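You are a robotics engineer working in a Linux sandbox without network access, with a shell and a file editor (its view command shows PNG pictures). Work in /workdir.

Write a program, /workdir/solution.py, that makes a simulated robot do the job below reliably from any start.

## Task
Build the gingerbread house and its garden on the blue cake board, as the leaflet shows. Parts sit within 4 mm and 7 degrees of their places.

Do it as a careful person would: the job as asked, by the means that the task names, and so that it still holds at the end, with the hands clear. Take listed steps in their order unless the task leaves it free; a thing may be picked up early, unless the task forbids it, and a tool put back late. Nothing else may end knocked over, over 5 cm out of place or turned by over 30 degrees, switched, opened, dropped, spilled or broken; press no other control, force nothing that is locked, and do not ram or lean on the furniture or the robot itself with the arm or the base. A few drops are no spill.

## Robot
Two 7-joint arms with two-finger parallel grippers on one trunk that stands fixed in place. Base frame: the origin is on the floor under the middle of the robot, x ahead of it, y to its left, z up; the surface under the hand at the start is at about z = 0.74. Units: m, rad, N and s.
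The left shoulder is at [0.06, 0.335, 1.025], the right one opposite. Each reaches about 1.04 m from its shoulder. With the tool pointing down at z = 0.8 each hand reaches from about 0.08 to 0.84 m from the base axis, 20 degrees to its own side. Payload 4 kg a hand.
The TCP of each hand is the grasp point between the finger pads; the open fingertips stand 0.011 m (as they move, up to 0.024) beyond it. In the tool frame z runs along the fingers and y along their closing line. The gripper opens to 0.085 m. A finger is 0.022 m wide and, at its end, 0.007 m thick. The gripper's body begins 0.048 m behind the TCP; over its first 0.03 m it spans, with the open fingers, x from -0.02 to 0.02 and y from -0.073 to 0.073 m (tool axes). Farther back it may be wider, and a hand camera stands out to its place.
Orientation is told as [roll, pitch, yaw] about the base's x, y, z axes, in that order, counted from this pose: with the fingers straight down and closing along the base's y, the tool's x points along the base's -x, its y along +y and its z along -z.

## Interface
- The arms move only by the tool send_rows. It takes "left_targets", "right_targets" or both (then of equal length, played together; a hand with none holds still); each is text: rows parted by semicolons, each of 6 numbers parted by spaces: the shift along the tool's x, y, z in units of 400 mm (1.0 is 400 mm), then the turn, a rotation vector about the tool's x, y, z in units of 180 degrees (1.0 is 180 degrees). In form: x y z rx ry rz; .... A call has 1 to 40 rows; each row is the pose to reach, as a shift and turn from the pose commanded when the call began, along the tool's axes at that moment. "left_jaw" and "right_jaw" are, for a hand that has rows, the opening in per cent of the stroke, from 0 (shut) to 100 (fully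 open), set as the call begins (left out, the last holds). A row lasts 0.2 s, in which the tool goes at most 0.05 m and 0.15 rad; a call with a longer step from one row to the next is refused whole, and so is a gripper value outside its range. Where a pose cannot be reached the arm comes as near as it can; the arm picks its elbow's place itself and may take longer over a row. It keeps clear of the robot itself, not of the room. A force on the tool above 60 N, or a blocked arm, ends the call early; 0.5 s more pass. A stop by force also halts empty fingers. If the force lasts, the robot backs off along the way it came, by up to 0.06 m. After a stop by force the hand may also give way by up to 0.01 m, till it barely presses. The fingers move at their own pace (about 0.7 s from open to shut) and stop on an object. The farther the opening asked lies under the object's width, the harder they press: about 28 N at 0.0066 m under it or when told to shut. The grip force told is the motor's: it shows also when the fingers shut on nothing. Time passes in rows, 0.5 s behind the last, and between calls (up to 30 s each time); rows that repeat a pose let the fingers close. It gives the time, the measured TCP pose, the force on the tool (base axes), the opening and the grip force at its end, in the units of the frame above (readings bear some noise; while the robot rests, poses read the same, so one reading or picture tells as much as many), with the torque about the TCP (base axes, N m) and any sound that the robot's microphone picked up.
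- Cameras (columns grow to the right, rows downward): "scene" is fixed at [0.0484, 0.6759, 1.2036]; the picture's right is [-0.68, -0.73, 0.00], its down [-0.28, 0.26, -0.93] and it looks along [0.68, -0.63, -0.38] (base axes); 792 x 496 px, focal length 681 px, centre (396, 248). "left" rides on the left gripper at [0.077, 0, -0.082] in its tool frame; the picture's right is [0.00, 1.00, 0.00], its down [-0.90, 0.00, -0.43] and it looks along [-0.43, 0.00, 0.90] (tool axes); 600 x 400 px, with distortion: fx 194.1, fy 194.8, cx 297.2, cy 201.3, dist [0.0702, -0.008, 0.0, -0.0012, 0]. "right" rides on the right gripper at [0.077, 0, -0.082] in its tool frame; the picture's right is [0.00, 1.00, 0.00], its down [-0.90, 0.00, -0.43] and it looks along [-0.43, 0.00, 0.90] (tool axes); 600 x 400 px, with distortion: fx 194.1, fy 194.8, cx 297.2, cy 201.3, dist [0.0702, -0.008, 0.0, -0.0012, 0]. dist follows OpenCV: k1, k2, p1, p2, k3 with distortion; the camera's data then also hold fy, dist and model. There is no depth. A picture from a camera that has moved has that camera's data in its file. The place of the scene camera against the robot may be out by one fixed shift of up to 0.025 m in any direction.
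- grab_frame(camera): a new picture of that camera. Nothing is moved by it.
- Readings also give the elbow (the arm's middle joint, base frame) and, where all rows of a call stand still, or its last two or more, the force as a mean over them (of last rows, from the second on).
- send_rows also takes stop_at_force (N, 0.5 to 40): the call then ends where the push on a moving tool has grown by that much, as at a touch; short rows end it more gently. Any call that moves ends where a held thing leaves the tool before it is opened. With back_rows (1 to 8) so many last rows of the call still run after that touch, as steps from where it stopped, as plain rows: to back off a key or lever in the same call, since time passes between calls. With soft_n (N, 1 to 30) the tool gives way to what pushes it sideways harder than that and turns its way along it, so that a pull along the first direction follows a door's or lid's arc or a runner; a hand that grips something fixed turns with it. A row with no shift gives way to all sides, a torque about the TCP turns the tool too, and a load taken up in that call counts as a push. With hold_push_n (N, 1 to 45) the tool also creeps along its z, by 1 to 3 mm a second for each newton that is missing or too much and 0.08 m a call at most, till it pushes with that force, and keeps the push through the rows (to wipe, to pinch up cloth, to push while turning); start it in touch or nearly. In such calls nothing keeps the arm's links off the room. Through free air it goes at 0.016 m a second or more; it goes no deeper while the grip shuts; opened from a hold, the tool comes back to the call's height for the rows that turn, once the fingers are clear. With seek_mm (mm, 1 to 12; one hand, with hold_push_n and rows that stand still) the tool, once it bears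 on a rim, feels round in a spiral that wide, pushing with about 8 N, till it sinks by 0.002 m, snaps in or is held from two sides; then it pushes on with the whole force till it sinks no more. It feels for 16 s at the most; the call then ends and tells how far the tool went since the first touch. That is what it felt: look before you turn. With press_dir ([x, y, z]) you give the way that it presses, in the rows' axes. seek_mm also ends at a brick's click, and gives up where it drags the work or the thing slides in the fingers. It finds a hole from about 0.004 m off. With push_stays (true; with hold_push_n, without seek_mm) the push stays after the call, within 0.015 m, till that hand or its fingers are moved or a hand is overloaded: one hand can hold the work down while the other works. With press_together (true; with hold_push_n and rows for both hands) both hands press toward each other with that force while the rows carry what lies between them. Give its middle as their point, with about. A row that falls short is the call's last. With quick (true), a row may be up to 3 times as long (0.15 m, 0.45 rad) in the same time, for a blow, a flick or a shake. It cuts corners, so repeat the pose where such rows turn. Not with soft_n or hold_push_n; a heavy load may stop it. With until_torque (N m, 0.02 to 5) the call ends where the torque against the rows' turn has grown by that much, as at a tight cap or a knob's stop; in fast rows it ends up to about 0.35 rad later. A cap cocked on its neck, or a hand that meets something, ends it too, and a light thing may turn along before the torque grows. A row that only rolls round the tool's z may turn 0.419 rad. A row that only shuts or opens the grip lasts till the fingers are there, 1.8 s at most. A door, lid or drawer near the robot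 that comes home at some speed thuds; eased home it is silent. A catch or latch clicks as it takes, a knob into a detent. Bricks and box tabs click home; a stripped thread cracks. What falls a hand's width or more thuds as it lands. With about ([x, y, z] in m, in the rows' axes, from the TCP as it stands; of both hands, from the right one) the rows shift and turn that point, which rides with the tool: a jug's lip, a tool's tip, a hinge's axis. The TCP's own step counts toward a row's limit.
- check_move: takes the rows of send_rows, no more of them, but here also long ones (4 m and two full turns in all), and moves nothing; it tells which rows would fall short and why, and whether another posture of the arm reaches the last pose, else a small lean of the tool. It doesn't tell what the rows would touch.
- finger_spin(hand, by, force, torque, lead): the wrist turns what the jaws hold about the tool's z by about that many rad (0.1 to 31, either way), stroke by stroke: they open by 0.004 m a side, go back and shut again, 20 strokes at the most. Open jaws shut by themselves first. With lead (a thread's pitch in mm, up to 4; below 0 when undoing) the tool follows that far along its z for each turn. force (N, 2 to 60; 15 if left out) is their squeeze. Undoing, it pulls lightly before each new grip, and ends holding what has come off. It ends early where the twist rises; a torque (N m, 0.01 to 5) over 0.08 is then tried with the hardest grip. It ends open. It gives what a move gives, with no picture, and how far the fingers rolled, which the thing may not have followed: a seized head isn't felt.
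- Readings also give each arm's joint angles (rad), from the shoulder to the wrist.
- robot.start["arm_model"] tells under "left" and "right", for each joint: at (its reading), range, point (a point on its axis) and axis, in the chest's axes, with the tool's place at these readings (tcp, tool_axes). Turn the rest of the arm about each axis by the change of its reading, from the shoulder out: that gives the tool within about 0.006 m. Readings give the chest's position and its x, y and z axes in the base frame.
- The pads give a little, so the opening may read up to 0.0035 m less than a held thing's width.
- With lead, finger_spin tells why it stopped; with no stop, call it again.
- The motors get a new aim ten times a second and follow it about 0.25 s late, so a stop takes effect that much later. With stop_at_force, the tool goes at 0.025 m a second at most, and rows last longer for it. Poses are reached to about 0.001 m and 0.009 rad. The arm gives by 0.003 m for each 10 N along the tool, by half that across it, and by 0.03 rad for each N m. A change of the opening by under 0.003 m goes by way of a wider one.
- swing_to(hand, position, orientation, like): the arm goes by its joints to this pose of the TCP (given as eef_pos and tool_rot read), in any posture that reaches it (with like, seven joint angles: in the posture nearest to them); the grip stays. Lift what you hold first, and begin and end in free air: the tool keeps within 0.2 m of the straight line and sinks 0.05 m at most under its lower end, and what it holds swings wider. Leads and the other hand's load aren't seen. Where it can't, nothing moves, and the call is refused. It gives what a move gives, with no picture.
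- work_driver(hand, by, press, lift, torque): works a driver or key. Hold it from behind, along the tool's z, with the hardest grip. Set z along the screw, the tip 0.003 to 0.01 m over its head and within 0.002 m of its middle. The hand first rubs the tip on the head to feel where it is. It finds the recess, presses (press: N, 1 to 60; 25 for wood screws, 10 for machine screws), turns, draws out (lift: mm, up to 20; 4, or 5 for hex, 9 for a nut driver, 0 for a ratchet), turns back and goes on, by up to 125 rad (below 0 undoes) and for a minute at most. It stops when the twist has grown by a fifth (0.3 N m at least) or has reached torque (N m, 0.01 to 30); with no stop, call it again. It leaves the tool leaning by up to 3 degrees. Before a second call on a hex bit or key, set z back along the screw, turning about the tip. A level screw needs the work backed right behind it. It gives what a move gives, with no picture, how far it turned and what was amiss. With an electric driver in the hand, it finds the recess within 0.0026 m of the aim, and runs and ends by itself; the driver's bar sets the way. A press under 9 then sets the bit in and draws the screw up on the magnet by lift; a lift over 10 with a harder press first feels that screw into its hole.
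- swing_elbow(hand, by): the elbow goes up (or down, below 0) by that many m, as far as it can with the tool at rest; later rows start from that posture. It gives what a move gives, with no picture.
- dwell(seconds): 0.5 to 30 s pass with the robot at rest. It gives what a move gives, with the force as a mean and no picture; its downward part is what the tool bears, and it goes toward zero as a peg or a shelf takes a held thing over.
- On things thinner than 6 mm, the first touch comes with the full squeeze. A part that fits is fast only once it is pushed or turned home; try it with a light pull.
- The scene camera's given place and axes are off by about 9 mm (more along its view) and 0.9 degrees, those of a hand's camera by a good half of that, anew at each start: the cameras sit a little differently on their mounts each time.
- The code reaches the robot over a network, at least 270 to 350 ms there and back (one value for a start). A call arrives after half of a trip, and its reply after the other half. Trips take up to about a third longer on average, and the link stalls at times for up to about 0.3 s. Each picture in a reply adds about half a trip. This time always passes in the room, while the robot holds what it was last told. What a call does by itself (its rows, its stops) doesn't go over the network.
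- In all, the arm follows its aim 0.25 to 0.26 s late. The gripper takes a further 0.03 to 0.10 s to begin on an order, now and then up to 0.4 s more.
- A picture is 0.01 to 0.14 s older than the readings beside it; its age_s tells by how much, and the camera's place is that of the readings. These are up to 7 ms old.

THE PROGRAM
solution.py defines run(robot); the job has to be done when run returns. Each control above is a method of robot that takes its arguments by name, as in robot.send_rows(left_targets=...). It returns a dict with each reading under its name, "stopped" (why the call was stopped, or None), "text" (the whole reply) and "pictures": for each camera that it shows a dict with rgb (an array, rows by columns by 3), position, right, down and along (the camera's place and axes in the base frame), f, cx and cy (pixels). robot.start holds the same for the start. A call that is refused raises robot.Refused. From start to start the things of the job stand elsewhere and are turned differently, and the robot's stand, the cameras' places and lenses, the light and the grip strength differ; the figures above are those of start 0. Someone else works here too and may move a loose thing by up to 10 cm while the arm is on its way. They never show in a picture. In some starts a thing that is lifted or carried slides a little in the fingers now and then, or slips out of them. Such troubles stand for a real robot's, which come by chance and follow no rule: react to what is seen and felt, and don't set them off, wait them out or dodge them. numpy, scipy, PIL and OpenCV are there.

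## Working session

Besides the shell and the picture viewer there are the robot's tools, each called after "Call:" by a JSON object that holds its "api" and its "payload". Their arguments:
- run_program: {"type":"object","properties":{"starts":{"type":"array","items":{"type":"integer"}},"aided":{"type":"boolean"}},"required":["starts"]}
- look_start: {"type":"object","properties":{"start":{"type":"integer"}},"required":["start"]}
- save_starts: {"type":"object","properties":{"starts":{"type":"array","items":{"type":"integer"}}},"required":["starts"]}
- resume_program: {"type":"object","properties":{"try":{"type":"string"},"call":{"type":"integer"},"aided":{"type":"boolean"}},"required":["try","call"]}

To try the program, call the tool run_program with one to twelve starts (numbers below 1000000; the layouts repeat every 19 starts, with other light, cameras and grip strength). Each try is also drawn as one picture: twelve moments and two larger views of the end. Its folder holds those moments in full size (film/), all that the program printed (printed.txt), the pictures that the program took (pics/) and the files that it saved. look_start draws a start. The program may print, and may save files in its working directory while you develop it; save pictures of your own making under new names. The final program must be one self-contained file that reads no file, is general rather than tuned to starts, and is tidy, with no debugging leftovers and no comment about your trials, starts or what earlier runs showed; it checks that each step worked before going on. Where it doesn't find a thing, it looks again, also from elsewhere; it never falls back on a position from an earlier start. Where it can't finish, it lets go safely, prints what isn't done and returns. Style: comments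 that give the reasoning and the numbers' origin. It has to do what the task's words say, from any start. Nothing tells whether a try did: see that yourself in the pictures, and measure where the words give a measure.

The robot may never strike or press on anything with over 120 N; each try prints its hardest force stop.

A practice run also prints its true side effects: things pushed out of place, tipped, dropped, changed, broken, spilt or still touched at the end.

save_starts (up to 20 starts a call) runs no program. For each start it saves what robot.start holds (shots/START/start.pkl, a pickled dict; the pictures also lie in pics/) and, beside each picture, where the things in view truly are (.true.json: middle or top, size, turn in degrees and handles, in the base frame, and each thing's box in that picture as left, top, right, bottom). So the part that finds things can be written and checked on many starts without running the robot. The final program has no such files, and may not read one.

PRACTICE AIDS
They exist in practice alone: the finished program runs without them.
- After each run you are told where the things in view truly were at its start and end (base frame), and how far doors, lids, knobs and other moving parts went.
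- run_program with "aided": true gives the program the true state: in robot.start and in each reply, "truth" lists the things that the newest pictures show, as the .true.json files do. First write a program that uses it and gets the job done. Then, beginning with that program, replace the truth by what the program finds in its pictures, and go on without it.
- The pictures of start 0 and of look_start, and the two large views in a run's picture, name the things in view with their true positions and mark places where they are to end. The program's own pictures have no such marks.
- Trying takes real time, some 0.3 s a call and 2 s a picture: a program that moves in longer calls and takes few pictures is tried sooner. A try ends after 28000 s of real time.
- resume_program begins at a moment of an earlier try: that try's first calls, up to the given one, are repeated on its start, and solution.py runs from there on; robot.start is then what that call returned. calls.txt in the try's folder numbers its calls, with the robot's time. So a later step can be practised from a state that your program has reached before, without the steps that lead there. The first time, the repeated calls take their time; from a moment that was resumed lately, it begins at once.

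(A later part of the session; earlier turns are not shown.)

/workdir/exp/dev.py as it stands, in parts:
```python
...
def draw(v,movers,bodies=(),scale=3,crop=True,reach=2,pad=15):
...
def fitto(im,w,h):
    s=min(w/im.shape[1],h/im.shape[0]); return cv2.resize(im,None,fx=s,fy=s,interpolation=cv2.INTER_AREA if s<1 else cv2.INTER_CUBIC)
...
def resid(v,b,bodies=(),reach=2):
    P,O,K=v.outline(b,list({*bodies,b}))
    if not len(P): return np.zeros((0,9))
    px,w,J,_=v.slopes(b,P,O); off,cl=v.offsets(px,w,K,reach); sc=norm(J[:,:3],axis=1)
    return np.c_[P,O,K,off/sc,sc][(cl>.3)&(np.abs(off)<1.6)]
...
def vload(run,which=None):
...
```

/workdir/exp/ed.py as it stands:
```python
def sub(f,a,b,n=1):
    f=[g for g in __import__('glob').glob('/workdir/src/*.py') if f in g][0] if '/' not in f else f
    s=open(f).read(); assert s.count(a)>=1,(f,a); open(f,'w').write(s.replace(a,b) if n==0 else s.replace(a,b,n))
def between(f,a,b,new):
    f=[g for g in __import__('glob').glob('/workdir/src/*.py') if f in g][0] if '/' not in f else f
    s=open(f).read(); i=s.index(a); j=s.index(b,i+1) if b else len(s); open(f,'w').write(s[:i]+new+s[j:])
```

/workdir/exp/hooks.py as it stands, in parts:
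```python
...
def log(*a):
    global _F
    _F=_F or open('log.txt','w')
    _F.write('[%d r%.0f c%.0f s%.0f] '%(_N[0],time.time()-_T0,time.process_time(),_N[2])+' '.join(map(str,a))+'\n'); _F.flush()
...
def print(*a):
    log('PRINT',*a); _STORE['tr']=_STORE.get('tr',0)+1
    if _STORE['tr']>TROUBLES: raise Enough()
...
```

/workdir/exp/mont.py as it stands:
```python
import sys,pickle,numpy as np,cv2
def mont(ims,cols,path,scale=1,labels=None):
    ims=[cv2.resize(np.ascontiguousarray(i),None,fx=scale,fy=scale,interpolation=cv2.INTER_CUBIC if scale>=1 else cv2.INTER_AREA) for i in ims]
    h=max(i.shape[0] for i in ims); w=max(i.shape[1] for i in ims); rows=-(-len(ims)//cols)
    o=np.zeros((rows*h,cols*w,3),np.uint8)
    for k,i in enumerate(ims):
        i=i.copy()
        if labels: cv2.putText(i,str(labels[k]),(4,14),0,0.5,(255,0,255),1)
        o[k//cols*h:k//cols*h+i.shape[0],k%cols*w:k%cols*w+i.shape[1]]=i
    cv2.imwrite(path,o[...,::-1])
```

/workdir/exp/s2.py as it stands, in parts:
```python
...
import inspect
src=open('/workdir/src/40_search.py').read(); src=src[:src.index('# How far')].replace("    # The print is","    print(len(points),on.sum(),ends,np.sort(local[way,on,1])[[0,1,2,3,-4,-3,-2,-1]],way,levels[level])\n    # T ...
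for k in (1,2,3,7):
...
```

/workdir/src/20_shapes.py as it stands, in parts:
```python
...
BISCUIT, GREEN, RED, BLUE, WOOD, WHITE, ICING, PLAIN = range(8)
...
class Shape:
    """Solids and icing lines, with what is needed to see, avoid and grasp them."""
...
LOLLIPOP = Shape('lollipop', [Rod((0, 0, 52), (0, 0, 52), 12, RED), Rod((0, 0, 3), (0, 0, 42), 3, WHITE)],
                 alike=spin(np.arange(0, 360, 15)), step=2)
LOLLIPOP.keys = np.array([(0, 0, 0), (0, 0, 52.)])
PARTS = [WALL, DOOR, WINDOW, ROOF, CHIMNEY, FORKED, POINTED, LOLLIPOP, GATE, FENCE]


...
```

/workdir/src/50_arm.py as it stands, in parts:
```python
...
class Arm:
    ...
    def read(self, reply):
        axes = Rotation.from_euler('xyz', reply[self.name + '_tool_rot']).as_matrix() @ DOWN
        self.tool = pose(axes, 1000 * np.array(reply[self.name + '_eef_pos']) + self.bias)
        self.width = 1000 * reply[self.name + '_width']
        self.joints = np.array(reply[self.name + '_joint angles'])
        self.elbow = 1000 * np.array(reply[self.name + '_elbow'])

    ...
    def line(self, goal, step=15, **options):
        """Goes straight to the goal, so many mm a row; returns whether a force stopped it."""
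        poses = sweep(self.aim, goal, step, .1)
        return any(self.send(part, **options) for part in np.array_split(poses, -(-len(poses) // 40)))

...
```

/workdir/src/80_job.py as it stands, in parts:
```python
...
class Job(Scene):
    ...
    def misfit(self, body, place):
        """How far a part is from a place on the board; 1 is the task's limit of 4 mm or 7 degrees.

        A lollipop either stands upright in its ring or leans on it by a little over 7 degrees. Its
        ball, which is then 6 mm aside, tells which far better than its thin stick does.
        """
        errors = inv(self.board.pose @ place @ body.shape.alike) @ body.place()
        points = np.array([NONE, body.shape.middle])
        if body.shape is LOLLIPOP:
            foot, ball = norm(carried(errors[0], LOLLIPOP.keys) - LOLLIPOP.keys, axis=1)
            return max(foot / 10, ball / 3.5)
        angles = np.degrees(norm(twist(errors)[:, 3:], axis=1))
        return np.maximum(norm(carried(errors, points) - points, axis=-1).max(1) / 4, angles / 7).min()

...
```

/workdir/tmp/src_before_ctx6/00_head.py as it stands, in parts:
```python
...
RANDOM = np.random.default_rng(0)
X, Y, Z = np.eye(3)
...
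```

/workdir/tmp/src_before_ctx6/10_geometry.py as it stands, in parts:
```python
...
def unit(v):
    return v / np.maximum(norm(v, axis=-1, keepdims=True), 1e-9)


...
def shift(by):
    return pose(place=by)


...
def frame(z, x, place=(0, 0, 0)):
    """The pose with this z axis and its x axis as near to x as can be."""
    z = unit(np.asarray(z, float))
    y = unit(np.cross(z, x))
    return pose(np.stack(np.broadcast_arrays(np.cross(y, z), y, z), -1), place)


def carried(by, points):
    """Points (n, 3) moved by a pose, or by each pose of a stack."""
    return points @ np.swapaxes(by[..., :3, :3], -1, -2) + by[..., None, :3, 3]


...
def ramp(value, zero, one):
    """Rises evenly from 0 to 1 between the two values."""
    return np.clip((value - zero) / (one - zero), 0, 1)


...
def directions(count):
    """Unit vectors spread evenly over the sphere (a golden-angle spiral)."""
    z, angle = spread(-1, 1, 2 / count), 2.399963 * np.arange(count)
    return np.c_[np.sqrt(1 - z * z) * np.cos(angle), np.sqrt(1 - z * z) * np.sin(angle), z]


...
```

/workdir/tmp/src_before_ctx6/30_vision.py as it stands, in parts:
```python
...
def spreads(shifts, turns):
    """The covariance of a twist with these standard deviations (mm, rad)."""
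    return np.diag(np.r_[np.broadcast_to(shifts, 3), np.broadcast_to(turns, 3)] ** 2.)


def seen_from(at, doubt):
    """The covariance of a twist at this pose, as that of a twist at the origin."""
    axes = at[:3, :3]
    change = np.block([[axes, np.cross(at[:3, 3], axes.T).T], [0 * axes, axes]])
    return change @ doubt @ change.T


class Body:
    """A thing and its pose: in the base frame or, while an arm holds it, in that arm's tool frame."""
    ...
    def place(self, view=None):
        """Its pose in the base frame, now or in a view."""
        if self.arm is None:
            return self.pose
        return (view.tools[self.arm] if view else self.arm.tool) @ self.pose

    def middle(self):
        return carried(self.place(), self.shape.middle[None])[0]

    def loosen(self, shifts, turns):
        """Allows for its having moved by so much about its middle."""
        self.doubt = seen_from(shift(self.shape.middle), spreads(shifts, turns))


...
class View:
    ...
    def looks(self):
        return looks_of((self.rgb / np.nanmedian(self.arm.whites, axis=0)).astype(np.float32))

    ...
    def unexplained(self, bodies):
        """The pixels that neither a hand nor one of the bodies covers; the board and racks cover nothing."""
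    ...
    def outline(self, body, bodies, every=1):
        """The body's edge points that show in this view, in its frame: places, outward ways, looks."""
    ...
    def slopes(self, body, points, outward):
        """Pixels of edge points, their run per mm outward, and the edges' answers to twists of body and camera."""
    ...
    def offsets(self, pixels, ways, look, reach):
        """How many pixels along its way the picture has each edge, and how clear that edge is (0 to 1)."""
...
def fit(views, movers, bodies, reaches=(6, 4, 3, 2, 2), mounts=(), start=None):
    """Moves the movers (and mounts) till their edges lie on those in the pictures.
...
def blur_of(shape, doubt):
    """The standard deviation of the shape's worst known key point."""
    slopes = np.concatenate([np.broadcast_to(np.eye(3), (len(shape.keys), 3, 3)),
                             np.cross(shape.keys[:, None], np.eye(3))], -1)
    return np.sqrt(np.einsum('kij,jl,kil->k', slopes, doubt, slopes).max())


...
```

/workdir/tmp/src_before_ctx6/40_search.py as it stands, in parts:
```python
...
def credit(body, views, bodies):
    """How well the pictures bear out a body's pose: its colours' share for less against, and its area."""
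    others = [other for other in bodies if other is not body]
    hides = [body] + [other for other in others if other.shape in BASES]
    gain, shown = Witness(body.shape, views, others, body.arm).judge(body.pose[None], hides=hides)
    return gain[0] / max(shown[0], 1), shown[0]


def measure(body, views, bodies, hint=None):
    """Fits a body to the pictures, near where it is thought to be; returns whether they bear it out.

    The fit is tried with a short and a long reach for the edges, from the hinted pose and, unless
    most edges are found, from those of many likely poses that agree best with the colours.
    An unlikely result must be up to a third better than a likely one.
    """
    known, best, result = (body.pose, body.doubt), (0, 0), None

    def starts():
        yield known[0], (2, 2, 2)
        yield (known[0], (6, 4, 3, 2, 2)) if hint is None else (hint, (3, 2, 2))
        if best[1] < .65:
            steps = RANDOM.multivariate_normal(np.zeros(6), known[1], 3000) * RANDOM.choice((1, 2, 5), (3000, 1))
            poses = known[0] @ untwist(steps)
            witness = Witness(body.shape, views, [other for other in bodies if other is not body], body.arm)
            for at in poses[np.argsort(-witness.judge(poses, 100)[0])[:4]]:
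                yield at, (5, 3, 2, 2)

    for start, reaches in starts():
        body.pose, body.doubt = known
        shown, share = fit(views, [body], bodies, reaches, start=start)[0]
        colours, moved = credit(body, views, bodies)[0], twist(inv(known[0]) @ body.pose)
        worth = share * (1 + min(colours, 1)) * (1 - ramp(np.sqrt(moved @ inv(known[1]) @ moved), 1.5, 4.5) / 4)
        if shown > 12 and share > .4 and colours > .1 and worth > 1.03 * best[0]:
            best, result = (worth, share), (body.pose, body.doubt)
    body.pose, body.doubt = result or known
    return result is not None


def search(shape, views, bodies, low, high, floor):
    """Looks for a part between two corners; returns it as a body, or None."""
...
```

```bash
cd /workdir; cp -r src tmp/src_before_ctx7; cat > tmp/e1.py <<'EOF'
exec(open('exp/ed.py').read())
sub('20_shapes','''LOLLIPOP.keys = np.array([(0, 0, 0), (0, 0, 52.)])
''','''LOLLIPOP.keys = np.array([(0, 0, 0), (0, 0, 52.)])
BALL = Shape('ball', LOLLIPOP.solids[:1], step=2)
''')
sub('40_search','''def measure(body, views, bodies, hint=None):''','''def stick_scores(views, body, bodies, ways):
    """For each way from a lollipop's ball, the length (pixels) over which the pictures show a stick there.

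    A stick is a white stripe that differs from what lies on either side of it, if only by its
    shading. Where there is plainly none, a third of the length counts against the way.
    """
    scores = np.zeros(len(ways))
    for view in views:
        into = inv(view.camera) @ body.place(view)
        ball, axes = carried(into, LOLLIPOP.keys)[1], ways @ into[:3, :3].T
        points = ball + np.arange(14, 51, 3)[:, None, None] * axes
        pixels, inside = view.pixels(points)
        lengths = norm(view.pixels(points + 3 * axes)[0] - pixels, axis=-1)
        clear = norm(np.cross(unit(points), ball), axis=-1) > 14.5      # of the ball
        beside = 3 + 1.7 * norm(points, axis=-1, keepdims=True) / view.arm.lens['f']
        across = unit(np.cross(axes, points))
        rgb = view.rgb.astype(np.float32)
        left, *middle, right = (cv2.remap(rgb, view.pixels(points + by * across)[0].astype(np.float32), None, cv2.INTER_LINEAR)
                                for by in (-beside, -1.5, 0, 1.5, beside))
        u, v = np.moveaxis((pixels + .5) * inside[..., None], -1, 0).astype(int)
        contrast = np.min([(np.max(middle, 0) - side)[..., 2] for side in (left, right)], 0)
        shows = view.looks[WHITE, v, u] / 255 * ramp(contrast, 4, 20) * ramp(np.min(middle, 0)[..., 2] / (np.max(middle, 0)[..., 2] + 1), .4, .6)
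        scores += np.sum(lengths * (inside & clear & view.unexplained(bodies)[v, u]) * (4 * shows - 1) / 3, 0)
    return scores


def measure_lollipop(body, views, bodies):
    """The ball is easy to find, but the stick may point any way from it; so all ways are tried."""
    others = [other for other in bodies if other is not body]
    ball = Body(BALL, body.pose, body.doubt)
    ball.arm = body.arm
    if not measure(ball, views, others):
        return False
    ways = np.vstack([-Z, directions(4000)])
    scores = stick_scores(views, ball, others, ways)
    if scores.max() < 12:       # no stick shows, which is in order only if it is thought to be hidden
        if scores[0] > -4:
            body.pose, body.doubt = ball.pose, ball.doubt
        return scores[0] > -4
    way = ways[np.argmax(scores * (1 - ramp(np.arccos(-ways[:, 2]), 0, .6) / 4))]
    ways = unit(way + RANDOM.normal(0, .03, (300, 3)))
    scores = stick_scores(views, ball, others, ways)
    way = unit(ways[scores >= .9 * scores.max()].mean(0))
    centre = shift(LOLLIPOP.keys[1])
    swing = centre @ frame(-way, X) @ inv(centre)
    body.pose = body.pose @ swing
    body.doubt = body.doubt + seen_from(centre, spreads(0, np.arccos(-way[2])))
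    fit(views, [body], bodies, (2, 2, 2), start=ball.pose @ swing)
    return True


def measure(body, views, bodies, hint=None):''')
sub('40_search','''    known, best, result = (body.pose, body.doubt), (0, 0), None
''','''    if body.shape is LOLLIPOP:
        return measure_lollipop(body, views, bodies)
    known, best, result = (body.pose, body.doubt), (0, 0), None
''')
EOF
python tmp/e1.py
cat > exp/l4.py <<'EOF'
"""replays logged lollipop measurements: l4.py run [first last]"""
exec(open('exp/dev.py').read())
import re
run=sys.argv[1]; lo,hi=(int(x) for x in sys.argv[2:4]) if len(sys.argv)>2 else (0,9999)
L=[l for l in open(f'runs/{run}/log.txt') if 'measure lollipop' in l]
sets=[]
for l in L:
    ns=eval(re.search(r'(True|False) (\[[^]]*\])',l)[2])
    if ns and lo<=max(ns)<=hi and ns not in sets: sets.append(ns)
A,V=vload(run,{n for s in sets for n in s}); ims=[];labs=[]
_ss=stick_scores; S=[]
def stick_scores(*a):
    r=_ss(*a); S.append(r); return r
for ns in sets:
    vs=[V[n] for n in ns]; last=V[max(ns)]; B=[Body(b.shape,b.pose,b.doubt) for b in last.bodies]
    for b,o in zip(B,last.bodies): b.arm=o.arm
    ls=[b for b in B if b.shape is LOLLIPOP]
    if not ls: continue
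    b=min(ls,key=lambda b:(b.arm is None,norm(carried(b.place(last),b.shape.middle[None])[0]-last.tools[last.arm][:3,3])))
    if b.arm: b.doubt=seen_from(inv(b.pose)@shift((0,0,16)),spreads((4,1,4),(.06,.12,.06)))
    else: b.loosen(2,.04)
    was=b.pose; S.clear(); t=time.time(); ok=measure(b,vs,B); k=carried(b.place(last),LOLLIPOP.keys); d=carried(inv(was)@b.pose,LOLLIPOP.keys)-LOLLIPOP.keys
    print(ns,'held' if b.arm else '',ok,'foot moved',d[0].round(1),'ball',d[1].round(1),'blur %.1f'%blur_of(b.shape,b.doubt),'dir',unit(k[0]-k[1]),'scores',S and np.round([S[0][0],S[0].max(),S[-1].max()]),'final %.0f'%_ss(vs,b,[o for o in B if o is not b],-Z[None])[0],'%.1fs'%(time.time()-t))
    im=cv2.resize(last.rgb,None,fx=3,fy=3,interpolation=cv2.INTER_CUBIC); q=carried(inv(last.camera),k); px=((last.pixels(q)[0]+.5)*3).astype(int)
    cv2.line(im,tuple(px[0].tolist()),tuple(px[1].tolist()),(0,200,0) if ok else (255,0,255),1); r=int(3*194*55/norm(q[1])); x,y=px[1]
    im=im[max(y-r,0):y+r,max(x-r,0):x+r]
    if im.size: ims.append(fitto(im,200,200)); labs.append(str(max(ns)))
mont(ims[:36],6,'tmp/o.png',labels=labs[:36])
EOF
export OMP_NUM_THREADS=1 OPENBLAS_NUM_THREADS=1; python exp/l4.py 014_start32 125 175 | sed 's/  */ /g'
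```

```text
[125] False foot moved [-0. -0. -0.] ball [-0. -0. -0.] blur 3.9 dir [-0.98 -0.2 0.03] scores [] final -18 2.9s
[125, 126] True foot moved [52.4 5.6 51.5] ball [ 0.6 1.1 -0.2] blur 1.3 dir [ 0.19 -0.97 -0.15] scores [-34. 34. 38.] final 33 1.3s
[125, 126, 127] False foot moved [-0. -0. -0.] ball [-0. -0. -0.] blur 3.9 dir [-0.98 -0.2 0.03] scores [] final -58 1.4s
[128, 129, 130] True foot moved [52.1 4.8 51.7] ball [ 0.2 0.5 -0.3] blur 0.9 dir [ 0.2 -0.97 -0.15] scores [-32. 57. 58.] final 56 1.3s
[131] False foot moved [0. 0. 0.] ball [0. 0. 0.] blur 3.9 dir [-0.98 -0.17 -0.04] scores [] final -15 0.6s
[131, 132] True foot moved [ 0.4 -0.5 0. ] ball [-0.2 -0.1 0. ] blur 1.2 dir [ 0.6 0.79 -0.14] scores [ 99. 99. 101.] final 100 1.1s
[131, 132, 133] False foot moved [0. 0. 0.] ball [0. 0. 0.] blur 3.9 dir [-0.98 -0.17 -0.04] scores [] final -46 1.6s
[135, 134] True foot moved [-0.4 -0.1 -0.1] ball [-0.3 0.3 -0.1] blur 1.0 dir [ 0.61 0.78 -0.13] scores [42. 42. 43.] final 43 0.9s
[136, 134, 135] True foot moved [51.9 3.4 53.3] ball [ 0. -0.1 0.2] blur 0.9 dir [ 0.19 -0.97 -0.13] scores [-23. 28. 29.] final 27 0.9s
[137] True foot moved [53.2 -7.3 52.3] ball [1.8 0.1 1.3] blur 68.7 dir [ 0.13 -0.99 0.08] scores [-18. 58. 60.] final 52 0.9s
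[137, 138] True foot moved [51.7 -1.7 52.9] ball [-0.1 2.1 0.4] blur 4.2 dir [ 0.16 -0.99 0. ] scores [-33. 146. 147.] final 139 1.4s
[137, 138, 139] True foot moved [51.9 4.9 53.9] ball [0.1 0.8 0.7] blur 2.8 dir [ 0.18 -0.97 -0.15] scores [-47. 195. 196.] final 187 1.7s
[140, 142, 141] True foot moved [ 0.2 -0. 0.3] ball [0.3 0.1 0.3] blur 1.0 dir [ 0.61 0.78 -0.13] scores [62. 62. 62.] final 62 1.2s
[140, 141, 142] True foot moved [0.2 0.1 0.3] ball [0.3 0.1 0.3] blur 1.0 dir [ 0.61 0.78 -0.13] scores [62. 62. 63.] final 62 0.6s
[143] True foot moved [51.7 4.4 56. ] ball [-0. 0.1 0.8] blur 2.2 dir [ 0.2 -0.97 -0.15] scores [-13. 50. 51.] final 44 0.7s
[143, 144] True foot moved [51.4 4.7 55.4] ball [-0.3 0.1 0.5] blur 1.8 dir [ 0.19 -0.97 -0.16] scores [-27. 64. 65.] final 58 1.5s
[143, 144, 145] True foot moved [ 0.1 -0.4 -0.3] ball [ 0.2 -0.3 -0.3] blur 1.0 dir [ 0.61 0.78 -0.13] scores [73. 75. 77.] final 73 2.0s
[147] True foot moved [-0. -0.2 -0.1] ball [-0.1 -0.3 -0.1] blur 3.3 dir [-0.98 -0.18 -0.06] scores [-3. 11. 11.] final -3 0.5s
[148, 149] held True foot moved [ -8.6 -15.9 4.7] ball [-0. 0. 1.4] blur 0.8 dir [ 0. -0.35 -0.94] scores [-17. 42. 43.] final 25 1.1s
[148, 149, 150] held True foot moved [51.5 7.2 51.7] ball [ 0. -0.3 0.3] blur 0.6 dir [ 0.8 0.59 -0.05] scores [-14. 76. 85.] final 76 1.0s
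[148, 149, 150, 151] held True foot moved [51.6 7.1 51. ] ball [0.1 0. 0.3] blur 0.5 dir [ 0.8 0.59 -0.05] scores [-19. 116. 124.] final 114 1.2s
[152, 153] held True foot moved [52. 3.6 48.3] ball [ 0.3 -0.1 -0.3] blur 75.9 dir [ 0.84 0.53 -0.07] scores [-4. 49. 54.] final 22 1.0s
[152, 153, 154] held True foot moved [52.3 5.9 49.6] ball [ 0.7 -0.2 0.2] blur 0.6 dir [ 0.82 0.57 -0.05] scores [ -5. 91. 101.] final 85 1.4s
[152, 153, 154, 155] held True foot moved [51.2 5.6 47.9] ball [-0.3 -0.4 -0.6] blur 0.6 dir [ 0.82 0.57 -0.06] scores [ -8. 128. 133.] final 115 1.6s
[158, 160, 159] True foot moved [48.5 11.6 4.8] ball [ 2.1 -1.9 -28. ] blur 1.0 dir [ 0.63 0.67 -0.4 ] scores [-13. 27. 30.] final 27 2.6s
[161] False foot moved [ 0. -0. 0.] ball [-0. -0. -0.] blur 3.9 dir [-0.09 0.04 -1. ] scores [-8. 5. 5.] final -8 0.5s
[161, 162] False foot moved [ 0. 0. -0.] ball [ 0. 0. -0.] blur 3.9 dir [-0.09 0.04 -0.99] scores [-7. 9. 9.] final -8 0.7s
[161, 162, 163] False foot moved [ 0. 0. -0.] ball [ 0. 0. -0.] blur 3.9 dir [-0.1 0.03 -0.99] scores [-17. 10. 10.] final -17 0.8s
[165] True foot moved [51.6 3.8 56.9] ball [-0. 0. -0.] blur 122.5 dir [0.84 0.54 0.03] scores [-1. 43. 44.] final 37 0.4s
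[166, 167] held True foot moved [48.6 9.1 37.5] ball [-0.4 -0.4 -0.1] blur 1.0 dir [ 0.74 0.61 -0.28] scores [-17. 53. 53.] final 48 1.5s
[166, 167, 168] held True foot moved [47.9 6.4 73.3] ball [ 0.3 -0.2 1.5] blur 0.6 dir [ 0.84 0.55 -0.03] scores [ 0. 53. 53.] final 48 1.0s
[166, 167, 168, 169] held True foot moved [28.1 3.6 94.4] ball [-0.2 0.4 -1.1] blur 0.7 dir [0.85 0.23 0.48] scores [-14. 47. 50.] final 37 2.3s
[170, 171] held True foot moved [51.4 6.7 49.5] ball [-0.1 -0. -0.4] blur 0.6 dir [-0.5 0.71 -0.5 ] scores [-17. 96. 96.] final 94 1.5s
[170, 171, 172] held True foot moved [51.4 7. 49.5] ball [-0.1 -0.1 -0.7] blur 0.5 dir [-0.5 0.71 -0.5 ] scores [-47. 180. 181.] final 178 1.9s
[170, 171, 172, 173] held True foot moved [51.4 7.1 49.5] ball [-0.1 -0. -0.6] blur 0.4 dir [-0.5 0.71 -0.5 ] scores [-67. 235. 237.] final 233 2.5s
```

View /workdir/tmp/o.png

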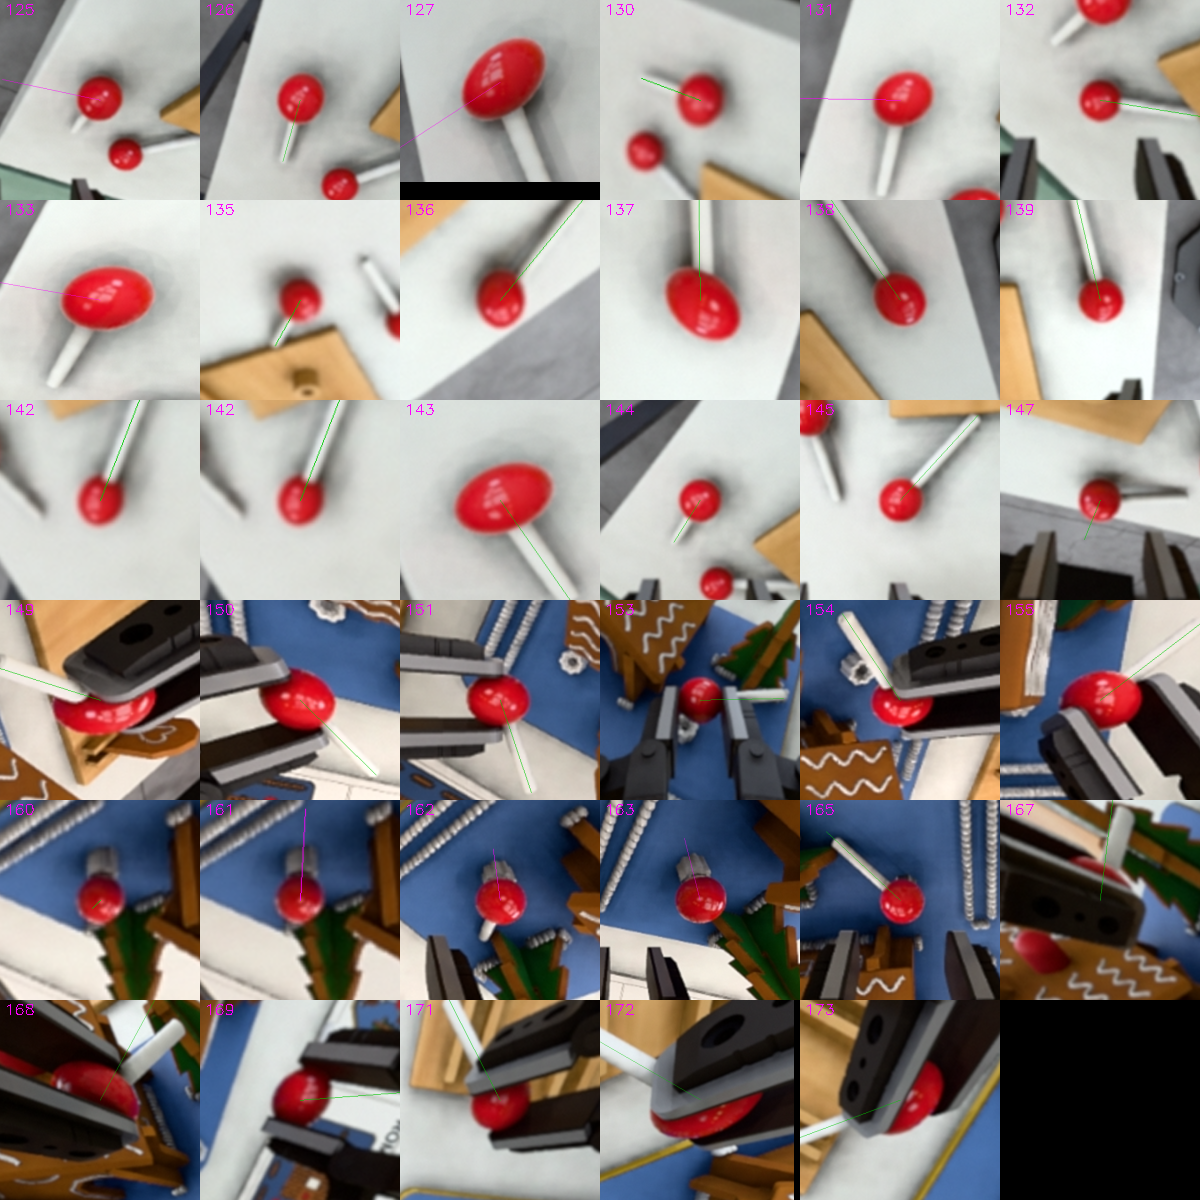

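```bash
cd /workdir; export OMP_NUM_THREADS=1 OPENBLAS_NUM_THREADS=1; cat > exp/l5.py <<'EOF'
exec(open('exp/dev.py').read())
A,V=vload('014_start32',[125,127,131,133,137]); ims=[]
for n,v in V.items():
    o=min([b for b in v.bodies if b.shape is LOLLIPOP],key=lambda b:norm(b.middle()-(389,-317,753)))
    b=Body(BALL,o.pose); b.loosen(2,.04); r=fit([v],[b],[],(6,4,3,2,2)); R=resid(v,b); P,O,K=v.outline(b,[b]); px,w,J,_=v.slopes(b,P,O); off,cl=v.offsets(px,w,K,3)
    print(n,r,'clear',np.percentile(cl,[25,50,75]),'off',np.percentile(off,[10,50,90]),'white',v.arm.whites[-1],'credit',credit(b,[v],[]))
    k=len(px)//3; print(np.array([np.r_[v.rgb[int(y+.5),int(x+.5)],v.looks[RED,int(y+.5),int(x+.5)]] for x,y in px[k]+np.arange(-5,4)[:,None]*w[k]]).T)
    x,y=px.mean(0).astype(int); ims+=[fitto(draw(v,[b],[],6,pad=6),300,300),fitto(np.dstack([v.looks[RED,y-35:y+35,x-35:x+35]]*3),300,300)]
mont(ims,4,'tmp/o.png')
EOF
python exp/l5.py
```

```text
125 [(np.float64(78.0), np.float64(0.1794871794871795))] clear [1. 1. 1.] off [-1.33 -1.14 -0.97] white [1.   1.02 1.01] credit (np.float64(0.694125810082273), np.float64(888.5672403931349))
[[179 179 168 167 186 196 197 191 191]
 [ 23  23  34  56 124 161 189 192 192]
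 [ 32  32  38  57 121 157 184 187 187]
 [255 255 255 255   0   0   0   0   0]]
127 [(np.float64(76.0), np.float64(0.3157894736842105))] clear [0.83 0.96 1.  ] off [-3.02 -1.51 -0.39] white [1.   1.02 1.01] credit (np.float64(0.7058433285665531), np.float64(919.0582431739724))
[[136 133 133 134 126 109  99  98 105]
 [ 44  55  71  89  98  95  94  98 105]
 [ 40  51  67  84  94  92  91  95 102]
 [255 215  58   0   0   0   0   0   0]]
131 [(np.float64(78.0), np.float64(0.23076923076923078))] clear [1. 1. 1.] off [-1.46 -1.14 -0.92] white [1.   1.02 1.01] credit (np.float64(0.6944578856759656), np.float64(532.838102419072))
[[199 186 186 181 183 180 173 173 173]
 [ 22  27  42  80 109 152 162 172 175]
 [ 31  32  44  78 106 148 158 168 171]
 [255 255 255 199   2   0   0   0   0]]
133 [(np.float64(78.0), np.float64(0.23076923076923078))] clear [0.99 1.   1.  ] off [-2.82 -1.64 -0.48] white [1.   1.02 1.01] credit (np.float64(0.7674094963465169), np.float64(1014.8706294661797))
[[197 196 196 197 199 201 197 186 169]
 [ 47  69  79 111 128 146 164 167 166]
 [ 48  67  76 107 124 142 159 161 162]
 [255 255 255  38   0   0   0   0   0]]
137 [(np.float64(78.0), np.float64(0.41025641025641024))] clear [1. 1. 1.] off [-2.86 -1.29 -0.55] white [1.   1.02 1.01] credit (np.float64(0.7003921461146778), np.float64(473.31686420537056))
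[[161 155 153 143 119  98 108 106 116]
 [ 42  54  78  90  94  85  99 102 115]
 [ 39  49  72  84  88  79  94  97 110]
 [255 255  86   0   0   0   0   0   0]]
```

View /workdir/tmp/o.png

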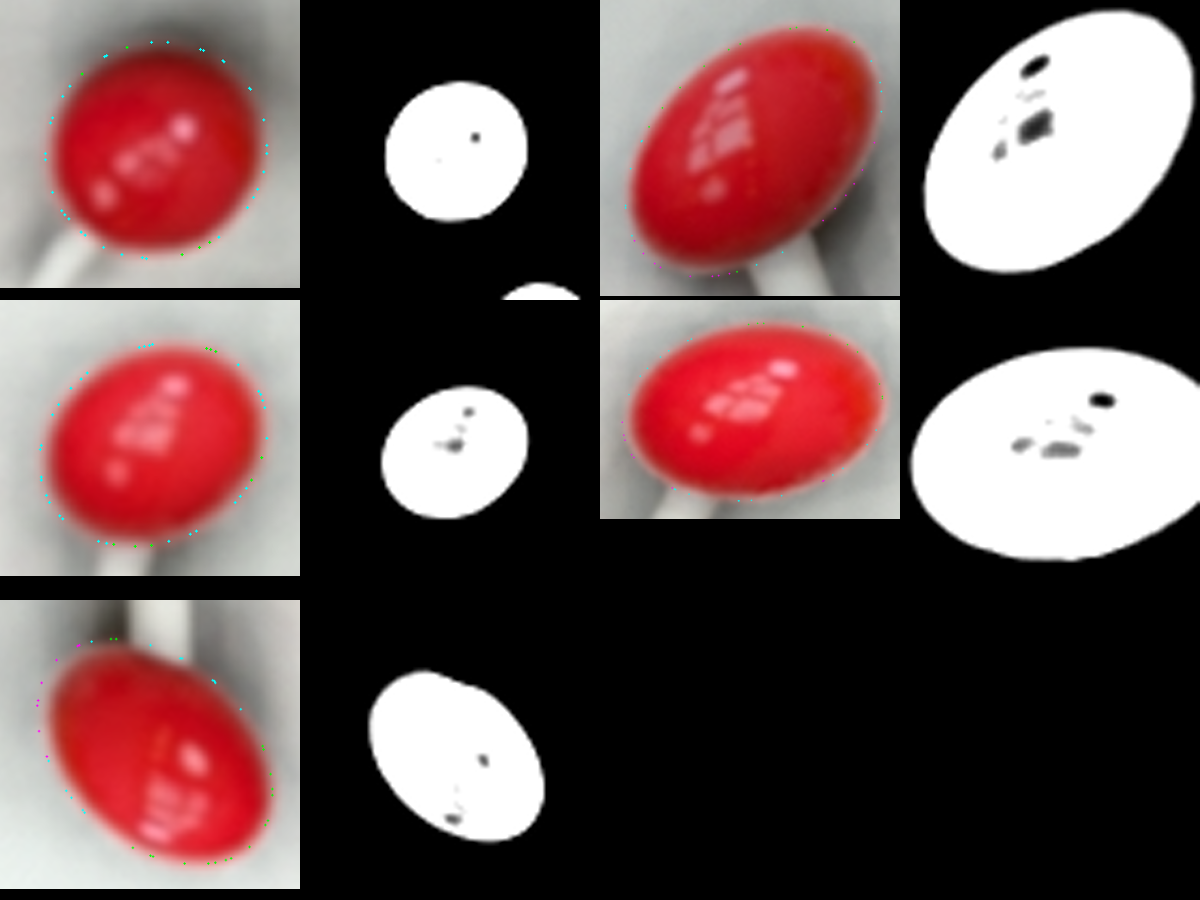

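```bash
cd /workdir; wc -l src/*; ls exp; ls runs
```

```text
    30 src/00_head.py
    96 src/10_geometry.py
   320 src/20_shapes.py
   285 src/30_vision.py
   260 src/40_search.py
   284 src/50_arm.py
   176 src/60_grasps.py
   275 src/70_scene.py
   431 src/80_job.py
  2157 total
base.py
c1.py
c2.py
c3.py
c4.py
c5.py
c6.py
c7.py
cam.py
dall.sh
dev.py
dry.py
e1.py
e2.py
e3.py
e4.py
e5.py
ed.py
emu.py
far.py
fb2.py
fb3.py
fb4.py
fb5.py
fitboard.py
g1.py
g2.py
hooks.py
k1.py
kin.py
l1.py
l2.py
l3.py
l4.py
l5.py
lay.py
lg.sh
m1.py
m2.py
mid.py
mont.py
o1.py
o2.py
o3.py
p1.py
q1.py
r1.py
raw.py
rng.sh
s1.py
s10.py
s2.py
s3.py
s4.py
s5.py
s6.py
s7.py
s8.py
s9.py
show.py
sw.py
t1.py
tr.py
why.py
002_start1
003_start4
004_start4
005_start1
005_start13
005_start17
006_start13
006_start4
007_start1
007_start13
007_start16
007_start17
007_start2
007_start3
007_start6
007_start7
008_start0
008_start10
008_start17
008_start2
009_start0
009_start10
010_start0
010_start1
010_start4
011_start0
011_start1
011_start3
011_start4
011_start5
012_start0
013_start1
013_start3
013_start5
013_start6
014_start20
014_start21
014_start23
014_start25
014_start26
014_start32
014_start36
```

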